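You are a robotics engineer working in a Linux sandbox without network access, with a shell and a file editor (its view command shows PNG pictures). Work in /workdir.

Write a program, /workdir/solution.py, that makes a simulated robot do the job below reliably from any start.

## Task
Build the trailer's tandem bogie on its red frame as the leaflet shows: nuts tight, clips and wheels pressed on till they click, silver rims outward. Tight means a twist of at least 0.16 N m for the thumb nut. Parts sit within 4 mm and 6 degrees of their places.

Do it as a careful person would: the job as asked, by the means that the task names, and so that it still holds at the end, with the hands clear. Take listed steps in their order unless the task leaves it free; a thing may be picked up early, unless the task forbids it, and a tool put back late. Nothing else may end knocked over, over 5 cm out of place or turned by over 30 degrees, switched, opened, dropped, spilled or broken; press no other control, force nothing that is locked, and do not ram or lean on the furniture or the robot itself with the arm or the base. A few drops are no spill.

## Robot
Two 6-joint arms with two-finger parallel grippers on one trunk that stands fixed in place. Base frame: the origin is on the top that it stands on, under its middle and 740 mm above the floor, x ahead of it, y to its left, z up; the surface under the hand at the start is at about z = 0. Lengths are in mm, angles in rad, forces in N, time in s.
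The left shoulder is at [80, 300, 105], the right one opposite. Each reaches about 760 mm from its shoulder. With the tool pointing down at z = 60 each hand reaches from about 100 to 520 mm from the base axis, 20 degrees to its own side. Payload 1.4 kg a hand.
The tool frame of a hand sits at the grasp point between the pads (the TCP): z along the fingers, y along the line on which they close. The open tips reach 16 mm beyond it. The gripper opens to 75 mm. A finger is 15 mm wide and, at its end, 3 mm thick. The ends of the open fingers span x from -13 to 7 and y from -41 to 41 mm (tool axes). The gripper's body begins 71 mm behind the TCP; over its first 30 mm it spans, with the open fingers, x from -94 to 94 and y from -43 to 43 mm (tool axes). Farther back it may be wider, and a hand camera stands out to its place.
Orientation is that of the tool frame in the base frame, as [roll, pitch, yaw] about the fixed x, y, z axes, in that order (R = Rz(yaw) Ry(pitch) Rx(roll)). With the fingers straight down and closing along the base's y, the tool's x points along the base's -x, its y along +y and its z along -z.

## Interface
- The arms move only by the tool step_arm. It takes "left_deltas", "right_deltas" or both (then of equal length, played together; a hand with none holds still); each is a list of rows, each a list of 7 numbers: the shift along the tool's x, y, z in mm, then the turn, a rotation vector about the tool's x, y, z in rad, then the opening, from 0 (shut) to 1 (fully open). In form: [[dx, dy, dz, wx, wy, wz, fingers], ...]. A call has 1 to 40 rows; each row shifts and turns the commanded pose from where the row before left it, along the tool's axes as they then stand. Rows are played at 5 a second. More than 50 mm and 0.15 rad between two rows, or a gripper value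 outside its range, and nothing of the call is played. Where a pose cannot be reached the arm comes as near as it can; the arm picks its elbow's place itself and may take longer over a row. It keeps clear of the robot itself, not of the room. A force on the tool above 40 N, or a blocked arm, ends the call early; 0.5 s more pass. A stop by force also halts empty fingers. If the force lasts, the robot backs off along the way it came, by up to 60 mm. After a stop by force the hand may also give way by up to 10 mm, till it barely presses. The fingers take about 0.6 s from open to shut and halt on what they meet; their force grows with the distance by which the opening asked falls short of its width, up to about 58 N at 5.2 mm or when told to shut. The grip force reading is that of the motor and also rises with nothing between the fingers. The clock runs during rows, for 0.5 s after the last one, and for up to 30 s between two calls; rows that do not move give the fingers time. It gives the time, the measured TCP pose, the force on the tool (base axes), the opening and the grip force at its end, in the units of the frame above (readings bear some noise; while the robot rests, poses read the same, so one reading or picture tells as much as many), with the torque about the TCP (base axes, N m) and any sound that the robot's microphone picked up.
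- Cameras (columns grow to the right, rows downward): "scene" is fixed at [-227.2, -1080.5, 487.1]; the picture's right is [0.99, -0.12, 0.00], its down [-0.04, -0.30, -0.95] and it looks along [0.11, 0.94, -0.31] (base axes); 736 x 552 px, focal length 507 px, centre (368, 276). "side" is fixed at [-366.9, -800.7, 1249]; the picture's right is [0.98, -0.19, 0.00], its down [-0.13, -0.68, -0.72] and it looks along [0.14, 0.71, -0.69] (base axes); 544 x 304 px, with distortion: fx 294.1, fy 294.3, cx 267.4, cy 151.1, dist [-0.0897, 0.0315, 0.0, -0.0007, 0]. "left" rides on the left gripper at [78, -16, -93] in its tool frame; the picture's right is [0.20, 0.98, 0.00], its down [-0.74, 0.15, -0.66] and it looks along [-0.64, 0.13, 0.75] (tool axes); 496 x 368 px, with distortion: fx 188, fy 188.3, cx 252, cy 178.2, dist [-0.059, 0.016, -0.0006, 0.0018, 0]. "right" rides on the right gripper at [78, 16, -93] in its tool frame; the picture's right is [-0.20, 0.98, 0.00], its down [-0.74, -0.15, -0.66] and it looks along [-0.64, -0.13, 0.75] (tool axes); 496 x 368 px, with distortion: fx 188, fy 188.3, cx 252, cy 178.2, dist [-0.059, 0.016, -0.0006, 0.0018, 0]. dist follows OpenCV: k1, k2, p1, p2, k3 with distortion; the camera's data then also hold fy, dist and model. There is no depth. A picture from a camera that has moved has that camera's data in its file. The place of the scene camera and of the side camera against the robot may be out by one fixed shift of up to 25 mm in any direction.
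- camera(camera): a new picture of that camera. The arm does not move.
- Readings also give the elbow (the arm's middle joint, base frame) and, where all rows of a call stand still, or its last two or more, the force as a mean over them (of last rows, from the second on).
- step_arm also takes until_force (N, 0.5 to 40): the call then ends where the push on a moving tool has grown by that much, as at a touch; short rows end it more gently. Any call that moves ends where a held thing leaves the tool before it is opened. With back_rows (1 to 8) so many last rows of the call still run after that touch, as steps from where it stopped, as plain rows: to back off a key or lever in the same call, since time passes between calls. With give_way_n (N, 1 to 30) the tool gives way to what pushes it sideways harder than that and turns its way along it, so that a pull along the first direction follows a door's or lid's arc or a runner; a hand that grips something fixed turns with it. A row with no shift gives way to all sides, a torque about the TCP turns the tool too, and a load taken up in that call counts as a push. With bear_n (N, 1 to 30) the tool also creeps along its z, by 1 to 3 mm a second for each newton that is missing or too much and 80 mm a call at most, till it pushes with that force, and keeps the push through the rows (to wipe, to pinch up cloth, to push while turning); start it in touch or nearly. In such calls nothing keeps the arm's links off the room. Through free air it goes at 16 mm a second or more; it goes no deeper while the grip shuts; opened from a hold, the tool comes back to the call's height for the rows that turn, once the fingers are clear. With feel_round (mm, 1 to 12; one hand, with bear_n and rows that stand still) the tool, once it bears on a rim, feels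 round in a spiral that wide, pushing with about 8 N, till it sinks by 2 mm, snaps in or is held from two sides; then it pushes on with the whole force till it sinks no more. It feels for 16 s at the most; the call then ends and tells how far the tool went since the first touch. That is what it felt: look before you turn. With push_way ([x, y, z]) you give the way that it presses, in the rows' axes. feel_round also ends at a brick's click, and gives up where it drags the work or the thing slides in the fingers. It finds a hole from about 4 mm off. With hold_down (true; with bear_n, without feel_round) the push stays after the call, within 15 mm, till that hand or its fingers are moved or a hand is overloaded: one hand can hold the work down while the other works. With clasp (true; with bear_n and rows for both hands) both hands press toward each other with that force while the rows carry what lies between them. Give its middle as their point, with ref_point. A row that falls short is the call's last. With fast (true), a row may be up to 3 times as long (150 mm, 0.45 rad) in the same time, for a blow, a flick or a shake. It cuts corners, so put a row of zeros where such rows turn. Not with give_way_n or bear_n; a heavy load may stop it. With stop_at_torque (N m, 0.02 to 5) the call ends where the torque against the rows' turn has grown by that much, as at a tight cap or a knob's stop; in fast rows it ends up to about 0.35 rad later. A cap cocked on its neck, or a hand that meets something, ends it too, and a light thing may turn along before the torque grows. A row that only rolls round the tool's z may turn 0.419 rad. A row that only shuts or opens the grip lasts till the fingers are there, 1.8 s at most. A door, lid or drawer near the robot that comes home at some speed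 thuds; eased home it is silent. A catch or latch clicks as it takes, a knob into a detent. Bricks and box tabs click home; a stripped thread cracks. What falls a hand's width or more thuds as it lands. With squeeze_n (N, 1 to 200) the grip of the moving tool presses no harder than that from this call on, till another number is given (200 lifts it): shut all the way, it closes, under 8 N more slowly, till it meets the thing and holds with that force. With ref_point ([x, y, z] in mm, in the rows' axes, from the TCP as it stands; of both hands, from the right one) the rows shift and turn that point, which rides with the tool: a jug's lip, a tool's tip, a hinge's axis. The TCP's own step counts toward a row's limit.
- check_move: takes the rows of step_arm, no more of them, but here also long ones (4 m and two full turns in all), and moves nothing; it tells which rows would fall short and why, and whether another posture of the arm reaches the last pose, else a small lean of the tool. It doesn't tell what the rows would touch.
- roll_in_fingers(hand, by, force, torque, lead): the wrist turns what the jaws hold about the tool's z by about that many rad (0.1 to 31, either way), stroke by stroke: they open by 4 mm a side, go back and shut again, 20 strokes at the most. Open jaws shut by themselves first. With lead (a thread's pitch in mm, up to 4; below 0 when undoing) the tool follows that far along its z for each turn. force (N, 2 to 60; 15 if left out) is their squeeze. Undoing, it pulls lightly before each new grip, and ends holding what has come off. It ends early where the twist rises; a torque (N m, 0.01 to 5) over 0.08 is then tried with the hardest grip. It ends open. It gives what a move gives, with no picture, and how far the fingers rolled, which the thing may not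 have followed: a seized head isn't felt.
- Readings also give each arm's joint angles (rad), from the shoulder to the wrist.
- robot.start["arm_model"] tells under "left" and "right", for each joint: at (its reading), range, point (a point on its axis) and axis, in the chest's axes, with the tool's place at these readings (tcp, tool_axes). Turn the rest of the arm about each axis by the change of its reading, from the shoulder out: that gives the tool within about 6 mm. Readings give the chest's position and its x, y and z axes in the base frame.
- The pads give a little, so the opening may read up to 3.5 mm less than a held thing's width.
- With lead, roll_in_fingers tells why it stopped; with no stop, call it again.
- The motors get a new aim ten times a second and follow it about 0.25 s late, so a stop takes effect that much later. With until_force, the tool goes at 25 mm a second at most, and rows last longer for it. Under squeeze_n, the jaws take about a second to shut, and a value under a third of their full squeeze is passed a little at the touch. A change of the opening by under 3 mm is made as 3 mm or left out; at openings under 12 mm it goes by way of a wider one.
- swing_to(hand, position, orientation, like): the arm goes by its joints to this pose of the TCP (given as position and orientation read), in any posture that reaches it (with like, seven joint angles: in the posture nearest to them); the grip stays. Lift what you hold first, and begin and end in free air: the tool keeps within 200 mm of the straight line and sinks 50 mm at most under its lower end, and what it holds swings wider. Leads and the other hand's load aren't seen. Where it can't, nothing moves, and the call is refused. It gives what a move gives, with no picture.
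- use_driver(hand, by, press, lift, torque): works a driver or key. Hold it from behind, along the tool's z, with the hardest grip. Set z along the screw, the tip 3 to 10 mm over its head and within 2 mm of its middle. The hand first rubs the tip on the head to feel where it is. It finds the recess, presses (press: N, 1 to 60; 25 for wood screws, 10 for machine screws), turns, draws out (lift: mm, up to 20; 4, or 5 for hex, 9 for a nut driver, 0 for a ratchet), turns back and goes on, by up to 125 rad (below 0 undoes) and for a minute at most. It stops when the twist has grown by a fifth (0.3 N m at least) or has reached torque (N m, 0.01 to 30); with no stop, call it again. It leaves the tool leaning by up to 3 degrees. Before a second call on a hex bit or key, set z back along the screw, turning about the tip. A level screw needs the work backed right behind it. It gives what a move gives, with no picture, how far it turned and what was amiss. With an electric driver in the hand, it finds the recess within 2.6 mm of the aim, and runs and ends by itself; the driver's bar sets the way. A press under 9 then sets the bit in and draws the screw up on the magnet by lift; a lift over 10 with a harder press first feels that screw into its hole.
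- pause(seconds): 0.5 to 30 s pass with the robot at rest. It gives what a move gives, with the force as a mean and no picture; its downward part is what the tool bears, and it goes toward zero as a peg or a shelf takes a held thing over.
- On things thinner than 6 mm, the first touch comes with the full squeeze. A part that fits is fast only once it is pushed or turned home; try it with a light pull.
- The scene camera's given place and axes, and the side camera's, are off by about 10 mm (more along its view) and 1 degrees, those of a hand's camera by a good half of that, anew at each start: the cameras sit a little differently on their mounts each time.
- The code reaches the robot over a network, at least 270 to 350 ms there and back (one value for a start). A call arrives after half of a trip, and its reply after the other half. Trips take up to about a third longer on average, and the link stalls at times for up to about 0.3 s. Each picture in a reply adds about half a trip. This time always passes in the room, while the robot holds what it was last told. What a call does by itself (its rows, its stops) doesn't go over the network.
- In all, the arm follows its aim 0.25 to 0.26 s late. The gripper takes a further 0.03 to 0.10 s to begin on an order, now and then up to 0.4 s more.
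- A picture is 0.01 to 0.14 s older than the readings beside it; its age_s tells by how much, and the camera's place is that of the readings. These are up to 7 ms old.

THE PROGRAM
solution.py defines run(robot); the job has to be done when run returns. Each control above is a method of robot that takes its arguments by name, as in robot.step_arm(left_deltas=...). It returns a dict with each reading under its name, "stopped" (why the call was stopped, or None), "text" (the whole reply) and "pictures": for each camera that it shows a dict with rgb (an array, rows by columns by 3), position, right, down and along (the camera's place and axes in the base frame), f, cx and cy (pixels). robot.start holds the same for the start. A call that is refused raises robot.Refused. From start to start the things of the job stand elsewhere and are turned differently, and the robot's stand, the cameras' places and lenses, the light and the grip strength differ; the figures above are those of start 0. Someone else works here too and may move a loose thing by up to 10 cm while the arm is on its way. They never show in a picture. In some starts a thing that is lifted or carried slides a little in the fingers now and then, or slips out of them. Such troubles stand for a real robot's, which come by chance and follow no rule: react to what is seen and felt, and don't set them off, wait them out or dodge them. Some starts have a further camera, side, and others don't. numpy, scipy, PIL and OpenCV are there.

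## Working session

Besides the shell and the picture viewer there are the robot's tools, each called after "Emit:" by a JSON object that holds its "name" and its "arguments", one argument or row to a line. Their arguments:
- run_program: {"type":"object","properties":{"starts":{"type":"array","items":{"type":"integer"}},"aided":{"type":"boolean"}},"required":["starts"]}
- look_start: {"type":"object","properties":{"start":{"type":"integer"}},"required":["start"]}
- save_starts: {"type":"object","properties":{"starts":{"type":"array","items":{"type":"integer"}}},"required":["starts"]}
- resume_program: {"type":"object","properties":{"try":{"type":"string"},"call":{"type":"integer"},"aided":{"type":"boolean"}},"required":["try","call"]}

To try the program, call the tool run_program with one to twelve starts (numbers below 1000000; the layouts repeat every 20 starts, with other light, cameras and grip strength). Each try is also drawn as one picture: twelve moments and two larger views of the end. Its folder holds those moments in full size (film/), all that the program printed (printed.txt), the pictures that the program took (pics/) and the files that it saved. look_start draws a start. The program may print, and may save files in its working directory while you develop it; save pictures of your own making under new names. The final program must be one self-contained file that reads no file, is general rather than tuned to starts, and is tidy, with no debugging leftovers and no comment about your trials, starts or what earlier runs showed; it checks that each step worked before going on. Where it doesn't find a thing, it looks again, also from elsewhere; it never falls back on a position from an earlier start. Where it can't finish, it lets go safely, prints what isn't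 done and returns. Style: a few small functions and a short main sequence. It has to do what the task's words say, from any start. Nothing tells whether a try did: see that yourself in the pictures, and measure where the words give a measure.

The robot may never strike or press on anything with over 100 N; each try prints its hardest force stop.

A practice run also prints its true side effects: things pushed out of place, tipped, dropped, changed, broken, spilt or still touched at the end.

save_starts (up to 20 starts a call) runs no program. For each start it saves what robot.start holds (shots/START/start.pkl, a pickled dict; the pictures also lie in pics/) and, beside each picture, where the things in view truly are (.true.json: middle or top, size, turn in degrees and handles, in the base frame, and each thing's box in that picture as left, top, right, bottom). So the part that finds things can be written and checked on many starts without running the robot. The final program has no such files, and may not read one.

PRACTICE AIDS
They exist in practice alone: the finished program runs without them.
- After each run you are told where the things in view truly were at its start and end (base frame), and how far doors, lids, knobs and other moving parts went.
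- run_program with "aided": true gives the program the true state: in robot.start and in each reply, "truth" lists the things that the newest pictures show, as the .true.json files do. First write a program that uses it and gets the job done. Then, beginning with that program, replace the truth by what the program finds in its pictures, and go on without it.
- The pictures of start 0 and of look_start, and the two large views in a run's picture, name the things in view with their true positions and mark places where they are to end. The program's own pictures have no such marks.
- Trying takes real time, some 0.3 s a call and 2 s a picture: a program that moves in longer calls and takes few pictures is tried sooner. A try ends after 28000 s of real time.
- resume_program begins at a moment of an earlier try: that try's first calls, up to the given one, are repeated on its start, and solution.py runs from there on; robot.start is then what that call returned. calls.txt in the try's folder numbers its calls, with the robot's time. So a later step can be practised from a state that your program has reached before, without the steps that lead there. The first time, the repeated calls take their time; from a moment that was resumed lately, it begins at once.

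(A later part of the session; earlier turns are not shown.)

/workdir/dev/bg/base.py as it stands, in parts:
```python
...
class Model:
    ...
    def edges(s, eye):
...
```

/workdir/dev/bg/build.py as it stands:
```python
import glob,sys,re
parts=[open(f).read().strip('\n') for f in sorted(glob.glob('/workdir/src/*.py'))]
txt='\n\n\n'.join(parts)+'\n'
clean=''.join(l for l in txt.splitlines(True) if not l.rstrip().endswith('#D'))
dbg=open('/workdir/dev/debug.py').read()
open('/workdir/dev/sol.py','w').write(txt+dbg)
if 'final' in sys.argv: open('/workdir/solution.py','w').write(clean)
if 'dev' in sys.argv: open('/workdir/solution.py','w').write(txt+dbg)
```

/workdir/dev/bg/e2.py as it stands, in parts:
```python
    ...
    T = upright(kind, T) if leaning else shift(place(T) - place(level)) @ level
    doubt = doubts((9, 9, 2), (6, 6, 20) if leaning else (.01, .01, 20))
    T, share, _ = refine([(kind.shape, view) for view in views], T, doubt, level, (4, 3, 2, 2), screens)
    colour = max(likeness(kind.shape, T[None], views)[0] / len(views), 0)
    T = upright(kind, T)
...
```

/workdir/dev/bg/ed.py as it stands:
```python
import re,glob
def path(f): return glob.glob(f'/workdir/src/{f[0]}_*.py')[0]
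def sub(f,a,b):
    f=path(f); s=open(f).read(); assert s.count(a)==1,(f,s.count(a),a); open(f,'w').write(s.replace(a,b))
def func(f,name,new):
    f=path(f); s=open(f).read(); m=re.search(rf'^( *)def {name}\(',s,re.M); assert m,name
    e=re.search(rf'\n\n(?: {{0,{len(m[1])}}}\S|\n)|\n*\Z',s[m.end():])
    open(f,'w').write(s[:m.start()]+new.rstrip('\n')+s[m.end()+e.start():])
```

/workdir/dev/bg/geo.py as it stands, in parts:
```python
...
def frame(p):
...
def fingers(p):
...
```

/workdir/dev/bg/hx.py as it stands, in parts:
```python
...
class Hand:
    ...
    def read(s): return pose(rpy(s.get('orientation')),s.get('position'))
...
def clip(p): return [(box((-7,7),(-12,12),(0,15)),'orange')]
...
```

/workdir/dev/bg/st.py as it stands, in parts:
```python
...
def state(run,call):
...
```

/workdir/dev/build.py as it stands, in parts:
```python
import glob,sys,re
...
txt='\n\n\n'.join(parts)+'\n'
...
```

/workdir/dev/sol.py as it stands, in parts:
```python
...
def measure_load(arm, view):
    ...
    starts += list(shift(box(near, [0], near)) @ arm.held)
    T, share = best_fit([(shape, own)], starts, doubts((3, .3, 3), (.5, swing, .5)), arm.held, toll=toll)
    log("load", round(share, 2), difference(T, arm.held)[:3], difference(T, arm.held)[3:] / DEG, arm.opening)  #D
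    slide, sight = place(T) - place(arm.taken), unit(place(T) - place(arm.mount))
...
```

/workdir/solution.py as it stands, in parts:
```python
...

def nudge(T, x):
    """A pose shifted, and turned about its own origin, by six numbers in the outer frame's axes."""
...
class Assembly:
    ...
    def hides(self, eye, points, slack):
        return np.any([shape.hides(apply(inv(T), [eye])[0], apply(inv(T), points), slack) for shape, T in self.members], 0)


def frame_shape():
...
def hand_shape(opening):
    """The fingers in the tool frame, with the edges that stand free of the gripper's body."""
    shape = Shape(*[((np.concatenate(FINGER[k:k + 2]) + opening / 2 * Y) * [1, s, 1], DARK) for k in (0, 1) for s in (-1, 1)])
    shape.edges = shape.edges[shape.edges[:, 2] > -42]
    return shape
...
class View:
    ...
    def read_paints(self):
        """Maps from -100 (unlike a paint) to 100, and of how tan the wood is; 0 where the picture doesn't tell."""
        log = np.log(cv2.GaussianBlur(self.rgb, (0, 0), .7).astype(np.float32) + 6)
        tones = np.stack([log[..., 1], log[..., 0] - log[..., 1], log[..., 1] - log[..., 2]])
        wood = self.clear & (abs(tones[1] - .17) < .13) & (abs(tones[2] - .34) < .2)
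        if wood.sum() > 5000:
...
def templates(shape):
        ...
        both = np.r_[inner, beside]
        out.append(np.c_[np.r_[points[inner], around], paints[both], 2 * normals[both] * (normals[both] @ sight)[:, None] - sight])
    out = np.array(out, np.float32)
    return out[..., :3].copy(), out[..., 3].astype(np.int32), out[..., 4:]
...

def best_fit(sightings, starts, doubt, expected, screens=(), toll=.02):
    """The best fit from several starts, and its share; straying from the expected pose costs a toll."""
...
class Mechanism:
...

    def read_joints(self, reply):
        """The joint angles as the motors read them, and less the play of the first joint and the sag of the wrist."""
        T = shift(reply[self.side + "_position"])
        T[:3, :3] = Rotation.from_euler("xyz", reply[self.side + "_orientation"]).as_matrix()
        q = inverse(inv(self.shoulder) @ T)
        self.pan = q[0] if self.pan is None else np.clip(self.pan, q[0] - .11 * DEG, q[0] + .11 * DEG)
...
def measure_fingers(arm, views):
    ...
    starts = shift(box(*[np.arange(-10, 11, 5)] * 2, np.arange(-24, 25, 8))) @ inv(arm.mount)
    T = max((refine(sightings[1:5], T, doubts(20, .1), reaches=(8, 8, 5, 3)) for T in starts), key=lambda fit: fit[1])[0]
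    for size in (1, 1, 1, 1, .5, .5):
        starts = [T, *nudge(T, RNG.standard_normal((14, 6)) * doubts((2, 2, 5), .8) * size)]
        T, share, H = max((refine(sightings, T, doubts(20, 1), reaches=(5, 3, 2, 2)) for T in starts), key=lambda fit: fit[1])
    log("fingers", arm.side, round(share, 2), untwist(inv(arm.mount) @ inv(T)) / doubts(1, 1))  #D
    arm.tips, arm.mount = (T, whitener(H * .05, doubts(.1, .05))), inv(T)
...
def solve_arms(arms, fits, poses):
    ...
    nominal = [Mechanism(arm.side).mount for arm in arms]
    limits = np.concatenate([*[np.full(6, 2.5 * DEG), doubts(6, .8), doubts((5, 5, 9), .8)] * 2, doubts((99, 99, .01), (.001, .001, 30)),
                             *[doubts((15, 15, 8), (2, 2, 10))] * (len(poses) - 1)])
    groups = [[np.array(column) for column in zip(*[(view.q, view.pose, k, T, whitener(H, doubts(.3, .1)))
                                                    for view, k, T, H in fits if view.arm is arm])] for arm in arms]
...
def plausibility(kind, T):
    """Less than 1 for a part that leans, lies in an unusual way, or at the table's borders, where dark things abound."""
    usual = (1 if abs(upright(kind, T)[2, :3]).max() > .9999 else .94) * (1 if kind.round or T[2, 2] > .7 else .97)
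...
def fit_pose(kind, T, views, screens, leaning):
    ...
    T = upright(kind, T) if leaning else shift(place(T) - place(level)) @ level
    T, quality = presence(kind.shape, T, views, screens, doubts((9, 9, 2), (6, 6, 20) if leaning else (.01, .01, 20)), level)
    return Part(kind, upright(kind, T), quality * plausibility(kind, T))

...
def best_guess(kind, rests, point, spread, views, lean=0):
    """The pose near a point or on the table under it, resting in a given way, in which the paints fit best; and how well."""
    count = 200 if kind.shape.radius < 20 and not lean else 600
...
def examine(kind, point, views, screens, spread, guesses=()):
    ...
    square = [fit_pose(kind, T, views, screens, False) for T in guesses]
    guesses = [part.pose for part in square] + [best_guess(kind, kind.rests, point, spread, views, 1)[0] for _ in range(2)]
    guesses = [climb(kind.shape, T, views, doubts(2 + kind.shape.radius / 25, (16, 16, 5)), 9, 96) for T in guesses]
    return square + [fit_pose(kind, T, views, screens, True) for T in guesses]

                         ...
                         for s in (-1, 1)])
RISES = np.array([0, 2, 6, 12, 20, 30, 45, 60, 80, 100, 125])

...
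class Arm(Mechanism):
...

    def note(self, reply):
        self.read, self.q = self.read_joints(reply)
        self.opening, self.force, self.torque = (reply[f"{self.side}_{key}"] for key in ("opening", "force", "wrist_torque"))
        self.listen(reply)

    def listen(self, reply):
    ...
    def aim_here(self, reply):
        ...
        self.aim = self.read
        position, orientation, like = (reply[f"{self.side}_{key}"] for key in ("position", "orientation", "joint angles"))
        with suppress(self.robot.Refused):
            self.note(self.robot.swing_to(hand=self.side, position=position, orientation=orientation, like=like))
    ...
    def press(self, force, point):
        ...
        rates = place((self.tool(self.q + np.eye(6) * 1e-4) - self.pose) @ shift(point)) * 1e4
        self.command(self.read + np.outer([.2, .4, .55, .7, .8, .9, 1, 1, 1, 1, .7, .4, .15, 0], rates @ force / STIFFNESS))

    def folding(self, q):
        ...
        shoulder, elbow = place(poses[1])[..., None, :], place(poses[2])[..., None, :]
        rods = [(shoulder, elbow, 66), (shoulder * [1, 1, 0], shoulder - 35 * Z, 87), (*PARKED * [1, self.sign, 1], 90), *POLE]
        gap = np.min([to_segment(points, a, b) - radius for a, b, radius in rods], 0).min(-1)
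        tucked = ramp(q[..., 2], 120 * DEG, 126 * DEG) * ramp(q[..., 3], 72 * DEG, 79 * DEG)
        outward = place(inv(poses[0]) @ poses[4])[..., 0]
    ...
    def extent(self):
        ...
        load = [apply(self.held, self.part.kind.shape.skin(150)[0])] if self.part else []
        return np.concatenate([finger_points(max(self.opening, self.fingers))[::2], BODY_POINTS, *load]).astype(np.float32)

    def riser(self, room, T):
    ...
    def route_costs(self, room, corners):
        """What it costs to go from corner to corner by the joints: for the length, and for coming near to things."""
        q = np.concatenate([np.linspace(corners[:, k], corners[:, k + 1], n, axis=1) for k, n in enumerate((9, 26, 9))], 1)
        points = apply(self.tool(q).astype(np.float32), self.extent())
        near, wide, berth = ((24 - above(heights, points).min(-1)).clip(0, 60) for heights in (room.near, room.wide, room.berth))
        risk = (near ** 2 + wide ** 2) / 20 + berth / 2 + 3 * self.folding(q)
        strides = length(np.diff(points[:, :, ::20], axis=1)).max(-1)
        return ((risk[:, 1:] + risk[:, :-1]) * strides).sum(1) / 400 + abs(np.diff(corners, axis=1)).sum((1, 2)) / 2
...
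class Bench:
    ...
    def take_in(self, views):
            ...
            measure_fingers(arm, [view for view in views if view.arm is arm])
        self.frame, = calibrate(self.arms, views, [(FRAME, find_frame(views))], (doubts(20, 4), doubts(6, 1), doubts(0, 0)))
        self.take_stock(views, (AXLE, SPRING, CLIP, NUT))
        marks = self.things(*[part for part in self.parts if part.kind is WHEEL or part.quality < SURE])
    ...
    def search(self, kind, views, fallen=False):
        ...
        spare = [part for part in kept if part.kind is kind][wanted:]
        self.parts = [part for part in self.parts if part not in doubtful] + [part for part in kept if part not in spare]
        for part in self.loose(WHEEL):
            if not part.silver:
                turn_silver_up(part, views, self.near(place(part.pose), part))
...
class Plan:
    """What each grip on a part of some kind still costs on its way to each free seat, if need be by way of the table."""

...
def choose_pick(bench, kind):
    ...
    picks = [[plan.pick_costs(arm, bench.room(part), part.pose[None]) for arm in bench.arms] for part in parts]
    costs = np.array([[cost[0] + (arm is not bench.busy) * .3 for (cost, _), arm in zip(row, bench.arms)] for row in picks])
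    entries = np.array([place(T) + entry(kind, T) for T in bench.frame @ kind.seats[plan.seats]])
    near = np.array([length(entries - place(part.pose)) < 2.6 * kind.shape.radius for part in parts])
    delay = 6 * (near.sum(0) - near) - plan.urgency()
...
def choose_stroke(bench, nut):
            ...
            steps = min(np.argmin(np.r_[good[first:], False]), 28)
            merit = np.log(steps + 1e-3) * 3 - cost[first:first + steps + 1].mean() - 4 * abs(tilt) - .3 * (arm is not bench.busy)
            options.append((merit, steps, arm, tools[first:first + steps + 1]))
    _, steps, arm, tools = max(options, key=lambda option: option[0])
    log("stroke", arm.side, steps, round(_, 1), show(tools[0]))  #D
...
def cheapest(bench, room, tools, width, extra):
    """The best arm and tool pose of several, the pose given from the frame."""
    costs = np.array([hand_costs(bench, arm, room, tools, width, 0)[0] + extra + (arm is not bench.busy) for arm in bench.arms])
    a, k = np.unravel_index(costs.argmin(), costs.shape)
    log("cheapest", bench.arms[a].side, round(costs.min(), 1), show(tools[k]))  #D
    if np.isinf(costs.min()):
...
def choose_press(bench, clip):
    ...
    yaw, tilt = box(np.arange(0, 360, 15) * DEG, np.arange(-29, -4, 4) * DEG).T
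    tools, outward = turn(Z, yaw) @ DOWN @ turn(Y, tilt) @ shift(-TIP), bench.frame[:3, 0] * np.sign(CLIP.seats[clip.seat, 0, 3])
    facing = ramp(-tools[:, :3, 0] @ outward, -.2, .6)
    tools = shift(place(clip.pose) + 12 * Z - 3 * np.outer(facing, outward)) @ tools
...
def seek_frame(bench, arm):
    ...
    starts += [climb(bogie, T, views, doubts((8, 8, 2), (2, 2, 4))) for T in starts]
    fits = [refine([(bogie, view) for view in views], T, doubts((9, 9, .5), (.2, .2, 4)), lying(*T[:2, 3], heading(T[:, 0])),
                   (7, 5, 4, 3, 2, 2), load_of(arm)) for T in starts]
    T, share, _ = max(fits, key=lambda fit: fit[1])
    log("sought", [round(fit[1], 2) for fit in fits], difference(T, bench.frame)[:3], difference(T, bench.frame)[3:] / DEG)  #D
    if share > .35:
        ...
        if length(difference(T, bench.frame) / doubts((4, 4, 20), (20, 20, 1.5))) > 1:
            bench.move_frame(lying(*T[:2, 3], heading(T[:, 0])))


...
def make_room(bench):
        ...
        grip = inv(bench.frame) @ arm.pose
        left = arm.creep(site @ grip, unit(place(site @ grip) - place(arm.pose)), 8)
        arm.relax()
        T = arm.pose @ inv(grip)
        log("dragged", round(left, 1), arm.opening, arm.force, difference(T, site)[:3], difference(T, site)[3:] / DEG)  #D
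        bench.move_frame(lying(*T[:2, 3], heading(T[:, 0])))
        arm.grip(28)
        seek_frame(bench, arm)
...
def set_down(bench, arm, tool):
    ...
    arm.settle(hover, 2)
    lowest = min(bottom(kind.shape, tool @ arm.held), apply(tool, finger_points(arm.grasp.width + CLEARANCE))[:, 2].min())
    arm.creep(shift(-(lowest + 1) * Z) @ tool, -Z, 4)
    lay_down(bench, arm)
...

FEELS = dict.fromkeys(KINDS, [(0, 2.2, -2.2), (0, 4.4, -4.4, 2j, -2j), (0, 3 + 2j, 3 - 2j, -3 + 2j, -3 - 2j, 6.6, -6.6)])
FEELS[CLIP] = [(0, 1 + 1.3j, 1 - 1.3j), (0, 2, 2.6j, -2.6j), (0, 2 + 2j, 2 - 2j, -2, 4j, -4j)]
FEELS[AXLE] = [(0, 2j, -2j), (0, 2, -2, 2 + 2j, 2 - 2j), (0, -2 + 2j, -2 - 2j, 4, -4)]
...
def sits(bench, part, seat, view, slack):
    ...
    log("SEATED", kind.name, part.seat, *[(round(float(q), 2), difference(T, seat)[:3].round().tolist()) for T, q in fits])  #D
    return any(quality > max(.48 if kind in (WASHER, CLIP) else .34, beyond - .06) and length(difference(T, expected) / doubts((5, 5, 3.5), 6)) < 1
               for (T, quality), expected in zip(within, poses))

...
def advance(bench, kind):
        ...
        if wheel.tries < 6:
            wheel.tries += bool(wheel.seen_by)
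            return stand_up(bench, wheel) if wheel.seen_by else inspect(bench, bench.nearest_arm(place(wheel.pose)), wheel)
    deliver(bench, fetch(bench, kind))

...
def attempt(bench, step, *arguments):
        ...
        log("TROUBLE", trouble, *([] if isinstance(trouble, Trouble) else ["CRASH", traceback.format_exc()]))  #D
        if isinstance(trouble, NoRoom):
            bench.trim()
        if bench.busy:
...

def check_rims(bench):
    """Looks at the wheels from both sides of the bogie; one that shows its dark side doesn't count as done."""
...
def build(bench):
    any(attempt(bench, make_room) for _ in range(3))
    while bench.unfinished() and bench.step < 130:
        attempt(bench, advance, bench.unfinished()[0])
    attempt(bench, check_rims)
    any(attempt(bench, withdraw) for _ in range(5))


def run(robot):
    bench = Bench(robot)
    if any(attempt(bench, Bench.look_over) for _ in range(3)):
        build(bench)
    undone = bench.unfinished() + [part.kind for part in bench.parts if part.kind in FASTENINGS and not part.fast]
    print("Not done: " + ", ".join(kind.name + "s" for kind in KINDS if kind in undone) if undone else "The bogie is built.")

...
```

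```bash
cd /workdir/dev; cp -r ../src /tmp/src_pre; cat > /tmp/e.py <<'EOF'
from ed import *
sub('b','''        return np.any([shape.hides(apply(inv(T), [eye])[0], apply(inv(T), points), slack) for shape, T in self.members], 0)
''','''        return np.any([shape.hides(apply(inv(T), [eye])[0], apply(inv(T), points), slack)
                       for shape, T in self.members], 0)
''')
sub('b','''    shape = Shape(*[((np.concatenate(FINGER[k:k + 2]) + opening / 2 * Y) * [1, s, 1], DARK) for k in (0, 1) for s in (-1, 1)])
''','''    pieces = [np.concatenate(FINGER[k:k + 2]) + opening / 2 * Y for k in (0, 1)]
    shape = Shape(*[(piece * [1, s, 1], DARK) for piece in pieces for s in (-1, 1)])
''')
sub('c','''        out.append(np.c_[np.r_[points[inner], around], paints[both], 2 * normals[both] * (normals[both] @ sight)[:, None] - sight])
''','''        glints = 2 * normals[both] * (normals[both] @ sight)[:, None] - sight
        out.append(np.c_[np.r_[points[inner], around], paints[both], glints])
''')
sub('c','''        log = np.log(cv2.GaussianBlur(self.rgb, (0, 0), .7).astype(np.float32) + 6)
        tones = np.stack([log[..., 1], log[..., 0] - log[..., 1], log[..., 1] - log[..., 2]])
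''','''        red, green, blue = np.moveaxis(np.log(cv2.GaussianBlur(self.rgb, (0, 0), .7).astype(np.float32) + 6), -1, 0)
        tones = np.stack([green, red - green, green - blue])
''')
sub('d','''    T = max((refine(sightings[1:5], T, doubts(20, .1), reaches=(8, 8, 5, 3)) for T in starts), key=lambda fit: fit[1])[0]
''','''    T = fullest(refine(sightings[1:5], T, doubts(20, .1), reaches=(8, 8, 5, 3)) for T in starts)[0]
''')
sub('d','''        T, share, H = max((refine(sightings, T, doubts(20, 1), reaches=(5, 3, 2, 2)) for T in starts), key=lambda fit: fit[1])
    log("fingers", arm.side, round(share, 2), untwist''','''        T, _, H = fullest(refine(sightings, T, doubts(20, 1), reaches=(5, 3, 2, 2)) for T in starts)
    log("fingers", arm.side, round(_, 2), untwist''')
sub('c','''def best_fit(''','''def fullest(fits):
    """The fit that found the largest share of its edges."""
    return max(fits, key=lambda fit: fit[1])


def best_fit(''')
sub('d','''    limits = np.concatenate([*[np.full(6, 2.5 * DEG), doubts(6, .8), doubts((5, 5, 9), .8)] * 2, doubts((99, 99, .01), (.001, .001, 30)),
                             *[doubts((15, 15, 8), (2, 2, 10))] * (len(poses) - 1)])
''','''    limits = np.concatenate([np.full(6, 2.5 * DEG), doubts(6, .8), doubts((5, 5, 9), .8)] * 2
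                            + [doubts((99, 99, .01), (.001, .001, 30))]
                            + [doubts((15, 15, 8), (2, 2, 10))] * (len(poses) - 1))
''')
sub('e','''"""Less than 1 for a part that leans, lies in an unusual way, or at the table's borders, where dark things abound."""''',
 '''"""Less than 1 for a part that leans, lies in an unusual way, or by the table's dark borders."""''')
sub('e','''    T, quality = presence(kind.shape, T, views, screens, doubts((9, 9, 2), (6, 6, 20) if leaning else (.01, .01, 20)), level)
''','''    doubt = doubts((9, 9, 2), (6, 6, 20) if leaning else (.01, .01, 20))
    T, quality = presence(kind.shape, T, views, screens, doubt, level)
''')
sub('e','''"""The pose near a point or on the table under it, resting in a given way, in which the paints fit best; and how well."""''',
 '''"""The resting pose, near a point or on the table under it, in which the paints fit best; and how well."""''')
sub('e','''    guesses = [part.pose for part in square] + [best_guess(kind, kind.rests, point, spread, views, 1)[0] for _ in range(2)]
''','''    guesses = [part.pose for part in square]
    guesses += [best_guess(kind, kind.rests, point, spread, views, 1)[0] for _ in range(2)]
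''')
sub('g','''    def note(self, reply):
        self.read, self.q = self.read_joints(reply)
        self.opening, self.force, self.torque = (reply[f"{self.side}_{key}"] for key in ("opening", "force", "wrist_torque"))
''','''    def note(self, reply):
        self.read, self.q = self.read_joints(reply)
        self.opening, self.force = self.readings(reply, "opening", "force")
        self.torque, = self.readings(reply, "wrist_torque")  #D
''')
sub('g','''        position, orientation, like = (reply[f"{self.side}_{key}"] for key in ("position", "orientation", "joint angles"))
''','''        position, orientation, like = self.readings(reply, "position", "orientation", "joint angles")
''')
sub('d','''    def read_joints(self, reply):''','''    def readings(self, reply, *names):
        return [reply[f"{self.side}_{name}"] for name in names]

    def read_joints(self, reply):''')
sub('d','''        T = shift(reply[self.side + "_position"])
        T[:3, :3] = Rotation.from_euler("xyz", reply[self.side + "_orientation"]).as_matrix()
''','''        position, orientation = self.readings(reply, "position", "orientation")
        T = shift(position)
        T[:3, :3] = Rotation.from_euler("xyz", orientation).as_matrix()
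''')
sub('g','''        self.command(self.read + np.outer([.2, .4, .55, .7, .8, .9, 1, 1, 1, 1, .7, .4, .15, 0], rates @ force / STIFFNESS))
''','''        self.command(self.read + np.outer(SWELL, rates @ force / STIFFNESS))
''')
sub('g','''RISES = np''','''SWELL = .2, .4, .55, .7, .8, .9, 1, 1, 1, 1, .7, .4, .15, 0
RISES = np''')
sub('g','''        rods = [(shoulder, elbow, 66), (shoulder * [1, 1, 0], shoulder - 35 * Z, 87), (*PARKED * [1, self.sign, 1], 90), *POLE]
''','''        rods = [(shoulder, elbow, 66), (shoulder * [1, 1, 0], shoulder - 35 * Z, 87),
                (*PARKED * [1, self.sign, 1], 90), *POLE]
''')
sub('g','''        return np.concatenate([finger_points(max(self.opening, self.fingers))[::2], BODY_POINTS, *load]).astype(np.float32)
''','''        fingers = finger_points(max(self.opening, self.fingers))[::2]
        return np.concatenate([fingers, BODY_POINTS, *load]).astype(np.float32)
''')
sub('g','''        q = np.concatenate([np.linspace(corners[:, k], corners[:, k + 1], n, axis=1) for k, n in enumerate((9, 26, 9))], 1)
''','''        q = np.hstack([np.linspace(corners[:, k], corners[:, k + 1], n, axis=1) for k, n in enumerate((9, 26, 9))])
''')
sub('g','''        near, wide, berth = ((24 - above(heights, points).min(-1)).clip(0, 60) for heights in (room.near, room.wide, room.berth))
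''','''        near, wide, berth = ((24 - above(heights, points).min(-1)).clip(0, 60)
                             for heights in (room.near, room.wide, room.berth))
''')
sub('h','''        self.frame, = calibrate(self.arms, views, [(FRAME, find_frame(views))], (doubts(20, 4), doubts(6, 1), doubts(0, 0)))
''','''        marks = [(FRAME, find_frame(views))]
        self.frame = calibrate(self.arms, views, marks, (doubts(20, 4), doubts(6, 1), doubts(0, 0)))[0]
''')
sub('h','''        self.parts = [part for part in self.parts if part not in doubtful] + [part for part in kept if part not in spare]
''','''        self.parts = [part for part in self.parts if part not in doubtful]
        self.parts += [part for part in kept if part not in spare]
''')
sub('i','''"""What each grip on a part of some kind still costs on its way to each free seat, if need be by way of the table."""''',
 '''"""What each grip on a kind of part still costs on its way to each free seat, if need be by way of the table."""''')
sub('i','''    costs = np.array([[cost[0] + (arm is not bench.busy) * .3 for (cost, _), arm in zip(row, bench.arms)] for row in picks])
''','''    costs = np.array([[cost[0] + (arm is not bench.busy) * .3 for (cost, _), arm in zip(row, bench.arms)]
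                      for row in picks])
''')
sub('i','''            merit = np.log(steps + 1e-3) * 3 - cost[first:first + steps + 1].mean() - 4 * abs(tilt) - .3 * (arm is not bench.busy)
            options.append((merit, steps, arm, tools[first:first + steps + 1]))
''','''            stroke = slice(first, first + steps + 1)
            merit = np.log(steps + 1e-3) * 3 - cost[stroke].mean() - 4 * abs(tilt) - .3 * (arm is not bench.busy)
            options.append((merit, steps, arm, tools[stroke]))
''')
sub('i','''    costs = np.array([hand_costs(bench, arm, room, tools, width, 0)[0] + extra + (arm is not bench.busy) for arm in bench.arms])
''','''    costs = np.array([hand_costs(bench, arm, room, tools, width, 0)[0] + extra + (arm is not bench.busy)
                      for arm in bench.arms])
''')
sub('i','''    tools, outward = turn(Z, yaw) @ DOWN @ turn(Y, tilt) @ shift(-TIP), bench.frame[:3, 0] * np.sign(CLIP.seats[clip.seat, 0, 3])
''','''    tools = turn(Z, yaw) @ DOWN @ turn(Y, tilt) @ shift(-TIP)
    outward = bench.frame[:3, 0] * np.sign(CLIP.seats[clip.seat, 0, 3])
''')
sub('a','''def nudge(''','''def flattened(T):
    return lying(*T[:2, 3], heading(T[:, 0]))


def nudge(''')
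sub('j','''    fits = [refine([(bogie, view) for view in views], T, doubts((9, 9, .5), (.2, .2, 4)), lying(*T[:2, 3], heading(T[:, 0])),
                   (7, 5, 4, 3, 2, 2), load_of(arm)) for T in starts]
    T, share, _ = max(fits, key=lambda fit: fit[1])
    log("sought", [round(fit[1], 2) for fit in fits], diff''','''    sightings, doubt = [(bogie, view) for view in views], doubts((9, 9, .5), (.2, .2, 4))
    T, share, _ = fullest(refine(sightings, T, doubt, flattened(T), (7, 5, 4, 3, 2, 2), load_of(arm)) for T in starts)
    log("sought", round(share, 2), diff''')
sub('j','''            bench.move_frame(lying(*T[:2, 3], heading(T[:, 0])))
''','''            bench.move_frame(flattened(T))
''')
sub('j','''        left = arm.creep(site @ grip, unit(place(site @ grip) - place(arm.pose)), 8)
        arm.relax()
        T = arm.pose @ inv(grip)
        log("dragged", round(left, 1), arm.opening, arm.force, difference(T, site)[:3], difference(T, site)[3:] / DEG)  #D
        bench.move_frame(lying(*T[:2, 3], heading(T[:, 0])))
''','''        arm.creep(site @ grip, unit(place(site @ grip) - place(arm.pose)), 8)
        arm.relax()
        bench.move_frame(flattened(arm.pose @ inv(grip)))
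        log("dragged", arm.opening, arm.force, difference(bench.frame, site) / doubts(1, 1))  #D
''')
sub('j','''    T, share = best_fit([(shape, own)], starts, doubts((3, .3, 3), (.5, swing, .5)), arm.held, toll=toll)
    log("load", round(share, 2),''','''    T, _ = best_fit([(shape, own)], starts, doubts((3, .3, 3), (.5, swing, .5)), arm.held, toll=toll)
    log("load", round(_, 2),''')
sub('j','''    lowest = min(bottom(kind.shape, tool @ arm.held), apply(tool, finger_points(arm.grasp.width + CLEARANCE))[:, 2].min())
''','''    fingers = apply(tool, finger_points(arm.grasp.width + CLEARANCE))
    lowest = min(bottom(kind.shape, tool @ arm.held), fingers[:, 2].min())
''')
sub('j','''FEELS = dict.fromkeys(KINDS, [(0, 2.2, -2.2), (0, 4.4, -4.4, 2j, -2j), (0, 3 + 2j, 3 - 2j, -3 + 2j, -3 - 2j, 6.6, -6.6)])
''','''# Rounds of offsets at which a part feels for its seat: the real part counts the first way, the imaginary the second.
FEELS = dict.fromkeys(KINDS, [(0, 2.2, -2.2), (0, 4.4, -4.4, 2j, -2j),
                              (0, 3 + 2j, 3 - 2j, -3 + 2j, -3 - 2j, 6.6, -6.6)])
''')
sub('j','''    return any(quality > max(.48 if kind in (WASHER, CLIP) else .34, beyond - .06) and length(difference(T, expected) / doubts((5, 5, 3.5), 6)) < 1
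''','''    least = max(.48 if kind in (WASHER, CLIP) else .34, beyond - .06)
    return any(quality > least and length(difference(T, expected) / doubts((5, 5, 3.5), 6)) < 1
''')
sub('j','''            wheel.tries += bool(wheel.seen_by)
            return stand_up(bench, wheel) if wheel.seen_by else inspect(bench, bench.nearest_arm(place(wheel.pose)), wheel)
''','''            if not wheel.seen_by:
                return inspect(bench, bench.nearest_arm(place(wheel.pose)), wheel)
            wheel.tries += 1
            return stand_up(bench, wheel)
''')
sub('j','''        if isinstance(trouble, NoRoom):
''','''        print(f"Step {bench.step} didn't work: {trouble}")
        if isinstance(trouble, NoRoom):
''')
sub('j','''def check_rims(''','''def insist(bench, step, times):
    """Takes a step till it works, some times at most; returns whether it did."""
    return any(attempt(bench, step) for _ in range(times))


def check_rims(''')
sub('j','''    any(attempt(bench, make_room) for _ in range(3))
''','''    insist(bench, make_room, 3)
''')
sub('j','''    any(attempt(bench, withdraw) for _ in range(5))
''','''    insist(bench, withdraw, 5)
''')
sub('j','''def run(robot):
    bench = Bench(robot)
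    if any(attempt(bench, Bench.look_over) for _ in range(3)):
        build(bench)
    undone = bench.unfinished() + [part.kind for part in bench.parts if part.kind in FASTENINGS and not part.fast]
    print("Not done: " + ", ".join(kind.name + "s" for kind in KINDS if kind in undone) if undone else "The bogie is built.")''',
'''def report(bench):
    undone = bench.unfinished() + [part.kind for part in bench.parts if part.kind in FASTENINGS and not part.fast]
    names = [kind.name + "s" for kind in KINDS if kind in undone]
    print("Not done: " + ", ".join(names) if names else "The bogie is built.")


def run(robot):
    bench = Bench(robot)
    if insist(bench, Bench.look_over, 3):
        build(bench)
    report(bench)''')
EOF
PYTHONPATH=.:$PYTHONPATH python /tmp/e.py && python build.py final && awk 'length>120' ../solution.py | wc -l; python undefined.py ../solution.py; grep -n '#' ../solution.py | grep -v '# ------'; grep -n "log(\|open(\|import" ../solution.py
```

```text
0
unused local a in lathe
unused local k in edge_points
unused local eye in hides
unused local points in hides
unused local slack in hides
unused local solids in wheel_shape
unused local opening in hand_shape
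unused local around in __init__
unused local screens in refine
unused local reach in refine
unused local sightings in best_fit
unused local doubt in best_fit
unused local screens in best_fit
unused local self in readings
unused local reply in readings
unused local fits in solve_arms
unused local screens in views_of
unused local screens in examine
unused local points in folding
unused local middle in take_stock
unused local carried in things
unused local point in near
unused local self in unfinished
unused local kind in loose
unused local self in free_seats
unused local spare in search
unused local seats in mount_costs
unused local room in mount_costs
unused local mounting in mount_costs
unused local arm in add_stops
unused local entries in choose_pick
unused local part in choose_pick
unused local room in cheapest
unused local width in cheapest
unused local extra in cheapest
unused local site in choose_hold
unused local part in ease_off
unused local bogie in seek_frame
unused local bench in let_go
unused local view in sits
unused local screens in sits
unused local fits in sits
unused local undone in report
unused ['AXLE_HEIGHT', 'run']
2003:# Rounds of offsets at which a part feels for its seat: the real part counts the first way, the imaginary the second.
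8:import itertools
9:from collections import namedtuple
10:from contextlib import contextmanager, suppress
11:from copy import copy
12:from functools import cache
14:import cv2
15:import numpy as np
16:from scipy.ndimage import gaussian_filter1d
17:from scipy.optimize import least_squares, linear_sum_assignment
18:from scipy.spatial import ConvexHull
19:from scipy.spatial.transform import Rotation
441:        red, green, blue = np.moveaxis(np.log(cv2.GaussianBlur(self.rgb, (0, 0), .7).astype(np.float32) + 6), -1, 0)
947:        tones.append(np.log(view.rgb.reshape(-1, 3)[cells[seen]].mean(1) + 6))
1649:            merit = np.log(steps + 1e-3) * 3 - cost[stroke].mean() - 4 * abs(tilt) - .3 * (arm is not bench.busy)
```

```bash
cd /workdir/dev; cat st.py; python -m pyflakes ../solution.py 2>&1 | head; ls ../runs/048_start91 | head -30 | tr '\n' ' '; grep -n "checkpoint\|choose\|awkward" ../runs/048_start91/log.txt | head -20 | cut -c1-170; df -h /workdir | tail -1
```

```text
from runlab import *
def state(run,call):
    fs={int(re.findall(r's(\d+)\.pkl',f)[0]):f for f in glob.glob(f'/workdir/runs/{run}/s[0-9]*.pkl')}; c=max(k for k in fs if k<=call)
    return load_state(fs[c],None)
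def hmap(b,c,r=(200,220)):
    H=np.maximum(b.terrain,stamp(b.things())); im=cv2.applyColorMap(np.minimum(H.astype(int)*4,255).astype(np.uint8),cv2.COLORMAP_TURBO)
    if c is None: return im[150:950,100:1400][::-1,::-1].copy()
    i,j=(np.array(c[:2])-MAP_CORNER).astype(int); return im[i-r[0]:i+r[0],j-r[1]:j+r[1]][::-1,::-1].copy()
python3.13: No module named pyflakes
calls.txt film film.png log.txt pics printed.txt s0.pkl s1028.pkl s1030.pkl s1066.pkl s1081.pkl s1117.pkl s1136.pkl s1174.pkl s1207.pkl s1226.pkl s1269.pkl s1301.pkl s1320.pkl s1364.pkl s1380.pkl s1432.pkl s1445.pkl s1498.pkl s1516.pkl s1567.pkl s1586.pkl s1595.pkl s168.pkl s170.pkl 1:[0] checkpoint leaf spring cpu 1 t 0 at 18:25 rss 218
91:[51] checkpoint leaf spring cpu 118 t 93 at 18:36 rss 359
199:[94] checkpoint leaf spring cpu 120 t 188 at 18:37 rss 419
200:[94] choose leaf spring [[60.0, 60.0], [5.6, 6.5]] stops 0 [0. 0.] 1 0
217:[102] choose leaf spring [[60.0, 60.0], [4.8, 5.9]] stops 0 [0. 0.] 1 0
386:[168] checkpoint leaf spring cpu 124 t 297 at 18:38 rss 419
391:[170] checkpoint leaf spring cpu 124 t 299 at 18:38 rss 419
392:[170] choose leaf spring [[23.8]] stops 405 [0.] 0 1
402:[174] choose leaf spring [[23.8]] stops 405 [0.] 0 1
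433:[185] checkpoint leaf spring cpu 129 t 332 at 18:38 rss 419
434:[185] choose leaf spring [[32.1]] stops 405 [0.] 0 1
444:[189] choose leaf spring [[32.1]] stops 405 [0.] 0 1
469:[198] checkpoint leaf spring cpu 135 t 364 at 18:39 rss 419
470:[198] choose leaf spring [[37.1]] stops 405 [0.] 0 1
480:[202] choose leaf spring [[37.4]] stops 405 [0.] 0 1
541:[225] checkpoint leaf spring cpu 143 t 420 at 18:40 rss 419
542:[225] choose leaf spring [[21.4]] stops 391 [0.] 0 1
557:[232] choose leaf spring [[20.8]] stops 391 [0.] 0 1
588:[245] checkpoint leaf spring cpu 148 t 466 at 18:40 rss 419
589:[245] choose leaf spring [[25.2]] stops 392 [0.] 0 1
/dev/vda        252G   16G   66G  19% /
```

```bash
cd /workdir/dev; cat > /tmp/t.py <<'EOF'
from st import *
import sol, time
for run,call in (('048_start91',170),('048_start91',225),('048_start65',51),('048_start70',60)):
    b=state(run,call)
    r=choose_pick(b,SPRING); print(run,call,r[1].side,r[3], None if r[2] is None else show(r[2]))
# regression of the survey
import pickle,glob,re
run='048_start63'
fs=sorted(glob.glob(f'/workdir/runs/{run}/v*.pkl'),key=lambda f:int(re.findall(r'v(\d+)\.pkl',f)[0]))[:22]
b=state(run,0); views=[]
for f in fs:
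    d=pickle.load(open(f,'rb')); pic=dict(d['pic']); pic['rgb']=cv2.imdecode(pic['rgb'],-1)
    arm=b.arms[d['side']=='right']; views.append(View(arm,pic,d['q'],d['opening']))
t=time.time(); b.take_in(views); print(time.time()-t)
EOF
OMP_NUM_THREADS=1 PYTHONPATH=.:$PYTHONPATH python /tmp/t.py 2>&1 | cut -c1-150; grep "found\|fingers" ../runs/048_start63/log.txt | head -20 | cut -c1-150;  grep "TROUBLE" ../runs/048_start91/log.txt
```

```text
choose leaf spring [[37.9]] stops 405 [0.] 0 1
048_start91 170 left Grip(width=np.float64(12.0), mounts=np.False_, slant=0) (437.7,302.8,18.8 yaw 117 z [0.0, -0.0, -1.0])
choose leaf spring [[24.8]] stops 391 [0.] 0 1
048_start91 225 left Grip(width=np.float64(16.5), mounts=np.False_, slant=0) (189.9,-32.1,17.2 yaw 40 z [0.39, 0.32, -0.87])
choose leaf spring [[10.8, 10.8], [60.0, 60.0]] stops 0 [0. 0.] 0 1
048_start65 51 left Grip(width=np.float64(14.0), mounts=np.True_, slant=0) (389.8,571.6,15.0 yaw -87 z [-0.03, 0.64, -0.77])
choose leaf spring [[60.0, 60.0], [11.7, 9.1]] stops 0 [0. 0.] 1 1
048_start70 60 left Grip(width=np.float64(14.0), mounts=np.True_, slant=0) (265.6,251.8,23.9 yaw 178 z [0.49, -0.01, -0.87])
fingers left 0.58 [ 1.45 -3.27 -5.    0.18 -1.22  0.85]
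fingers right 0.62 [ 5.41  2.33 -3.26  0.62 -1.25  0.  ]
calibrated 20 [array([-0.98,  1.5 , -0.83, -3.3 ,  1.95, -1.33]), array([-1.16,  0.34,  0.28,  0.75,  1.62,  1.59])]
calibrated 20 [array([-0.81,  0.85,  0.22, -3.84,  2.01, -1.4 ]), array([-0.88,  0.66, -0.03,  0.7 ,  1.6 ,  1.55])]
calibrated 20 [array([-0.78,  0.56,  0.43, -3.86,  2.02, -1.37]), array([-0.9 ,  0.51,  0.02,  0.77,  1.6 ,  1.5 ])]
pair (232.5,-323.7,47.8 yaw 10 z [0.17, -0.98, 0.01]) 0.58
pair (372.8,141.4,41.1 yaw -6 z [-0.11, -0.99, 0.0]) 0.54
shine 2.49 0 (227.5,-295.4,50.0 yaw 10 z [0.17, -0.98, 0.0])
shine 0.75 0 (237.5,-352.0,50.0 yaw 10 z [0.17, -0.98, 0.0])
shine -0.9 0 (376.0,169.9,50.0 yaw -6 z [-0.11, -0.99, 0.0])
shine -4.34 0 (369.7,112.9,50.0 yaw -6 z [-0.11, -0.99, 0.0])
calibrated 43 [array([-0.53,  0.19,  1.05, -4.13,  2.23, -1.32]), array([-0.92,  0.55,  0.07,  0.68,  1.57,  1.59])]
calibrated 44 [array([-0.56,  0.08,  1.02, -4.1 ,  2.2 , -1.33]), array([-0.9 ,  0.41,  0.14,  0.7 ,  1.59,  1.53])]
pair (231.1,-322.9,48.2 yaw 10 z [0.17, -0.98, 0.01]) 0.59
pair (372.2,142.6,41.3 yaw 170 z [0.17, 0.99, -0.0]) 0.53
shine 2.6 0 (226.1,-294.6,50.0 yaw 10 z [0.17, -0.98, 0.0])
shine 0.75 0 (236.1,-351.1,50.0 yaw 10 z [0.17, -0.98, 0.0])
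shine 4.16 0 (367.5,114.3,50.0 yaw 170 z [0.17, 0.99, -0.0])
shine 0.92 0 (377.0,170.9,50.0 yaw 170 z [0.17, 0.99, -0.0])
found wheel (226.1,-294.6,50.0 yaw 10 z [0.17, -0.98, 0.0]) 0.69 2.6
found wheel (236.1,-351.1,50.0 yaw 10 z [0.17, -0.98, 0.0]) 0.69 0.75
found wheel (367.5,114.3,50.0 yaw 170 z [0.17, 0.99, -0.0]) 0.63 4.16
found wheel (377.0,170.9,50.0 yaw 170 z [0.17, 0.99, -0.0]) 0.63 0.92
found axle (371.0,-225.3,15.8 yaw 92 z [1.0, 0.03, -0.0]) 0.71 0
found axle (549.1,-438.9,16.5 yaw -45 z [-0.71, -0.71, 0.0]) 0.67 0
found leaf spring (544.4,342.9,11.2 yaw 106 z [-0.0, -0.01, 1.0]) 0.7 0
found leaf spring (408.6,376.3,9.1 yaw 126 z [0.0, 0.0, 1.0]) 0.63 0
found clip (430.5,7.5,5.5 yaw -179 z [-0.0, 0.0, 1.0]) 0.73 0
found clip (276.7,24.6,5.7 yaw -123 z [0.0, -0.0, 1.0]) 0.73 0
found clip (562.9,200.6,6.9 yaw 159 z [0.0, 0.0, 1.0]) 0.55 0
found clip (572.2,268.0,5.6 yaw 76 z [-0.01, 0.01, 1.0]) 0.52 0
found thumb nut (187.0,186.3,4.1 yaw -55 z [-0.0, -0.0, 1.0]) 0.72 0
found thumb nut (240.3,178.7,4.5 yaw -50 z [-0.0, -0.0, 1.0]) 0.68 0
found washer (529.1,-27.6,2.1 yaw 164 z [-0.0, 0.0, 1.0]) 0.71 0
found washer (480.6,7.0,3.0 yaw 179 z [-0.0, -0.0, 1.0]) 0.62 0
92.7608597278595
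[51] fingers left 0.58 [ 1.6 -3.2 -5.1  0.2 -1.3  0.9]
[51] fingers right 0.62 [ 5.3  2.2 -3.2  0.6 -1.2  0. ]
[51] found wheel (237.1,-350.8,50.0 yaw -170 z [0.17, -0.99, 0.0]) 0.7 0.74
[51] found wheel (227.5,-294.2,50.0 yaw -170 z [0.17, -0.99, 0.0]) 0.7 2.5
[51] found wheel (376.7,170.5,50.0 yaw -6 z [0.11, 0.99, -0.0]) 0.65 0.91
[51] found wheel (370.6,113.5,50.0 yaw -6 z [0.11, 0.99, -0.0]) 0.65 4.26
[51] found axle (371.0,-225.2,15.8 yaw 92 z [1.0, 0.03, -0.01]) 0.71 0
[51] found axle (549.0,-438.8,16.5 yaw -45 z [-0.71, -0.71, 0.0]) 0.68 0
[51] found leaf spring (544.2,343.0,11.5 yaw 106 z [-0.01, -0.01, 1.0]) 0.67 0
[51] found clip (430.7,7.8,4.8 yaw 2 z [0.0, 0.0, 1.0]) 0.74 0
[51] found clip (276.6,24.7,5.7 yaw -122 z [0.0, -0.0, 1.0]) 0.72 0
[51] found clip (563.4,200.6,6.3 yaw -23 z [0.0, 0.0, 1.0]) 0.56 0
[51] found clip (572.7,268.2,5.5 yaw 79 z [-0.0, -0.0, 1.0]) 0.52 0
[51] found thumb nut (186.8,186.3,4.3 yaw -142 z [-0.0, -0.0, 1.0]) 0.73 0
[51] found thumb nut (240.2,178.7,4.8 yaw -100 z [0.0, -0.0, 1.0]) 0.68 0
[51] found washer (529.0,-27.5,2.0 yaw 101 z [-0.0, 0.0, 1.0]) 0.71 0
[51] found washer (480.5,7.1,3.2 yaw 174 z [-0.0, -0.0, 1.0]) 0.61 0
[51] found leaf spring (408.4,376.4,9.4 yaw 126 z [0.0, 0.0, 1.0]) 0.63 0
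[183] TROUBLE the fingers met something
[196] TROUBLE the fingers met something
[243] TROUBLE stopped in row 1 (right hand): the force on the tool passed its limit at 40 N (the readings are from after the stop); the commanded pose is now the measured one
[266] TROUBLE the fingers met something
[903] TROUBLE stopped in row 9 (left hand): the held thing left the tool; the commanded pose is now the measured one
```

```bash
cd /workdir; cp -r src src_049; python dev/build.py final; cp solution.py src_049/solution_final.txt; md5sum solution.py; wc -l solution.py; python -c "
import ast;ast.parse(open('solution.py').read())"
```

```text
d17101e0f86d61180761abb064c32b74  solution.py
2290 solution.py
```

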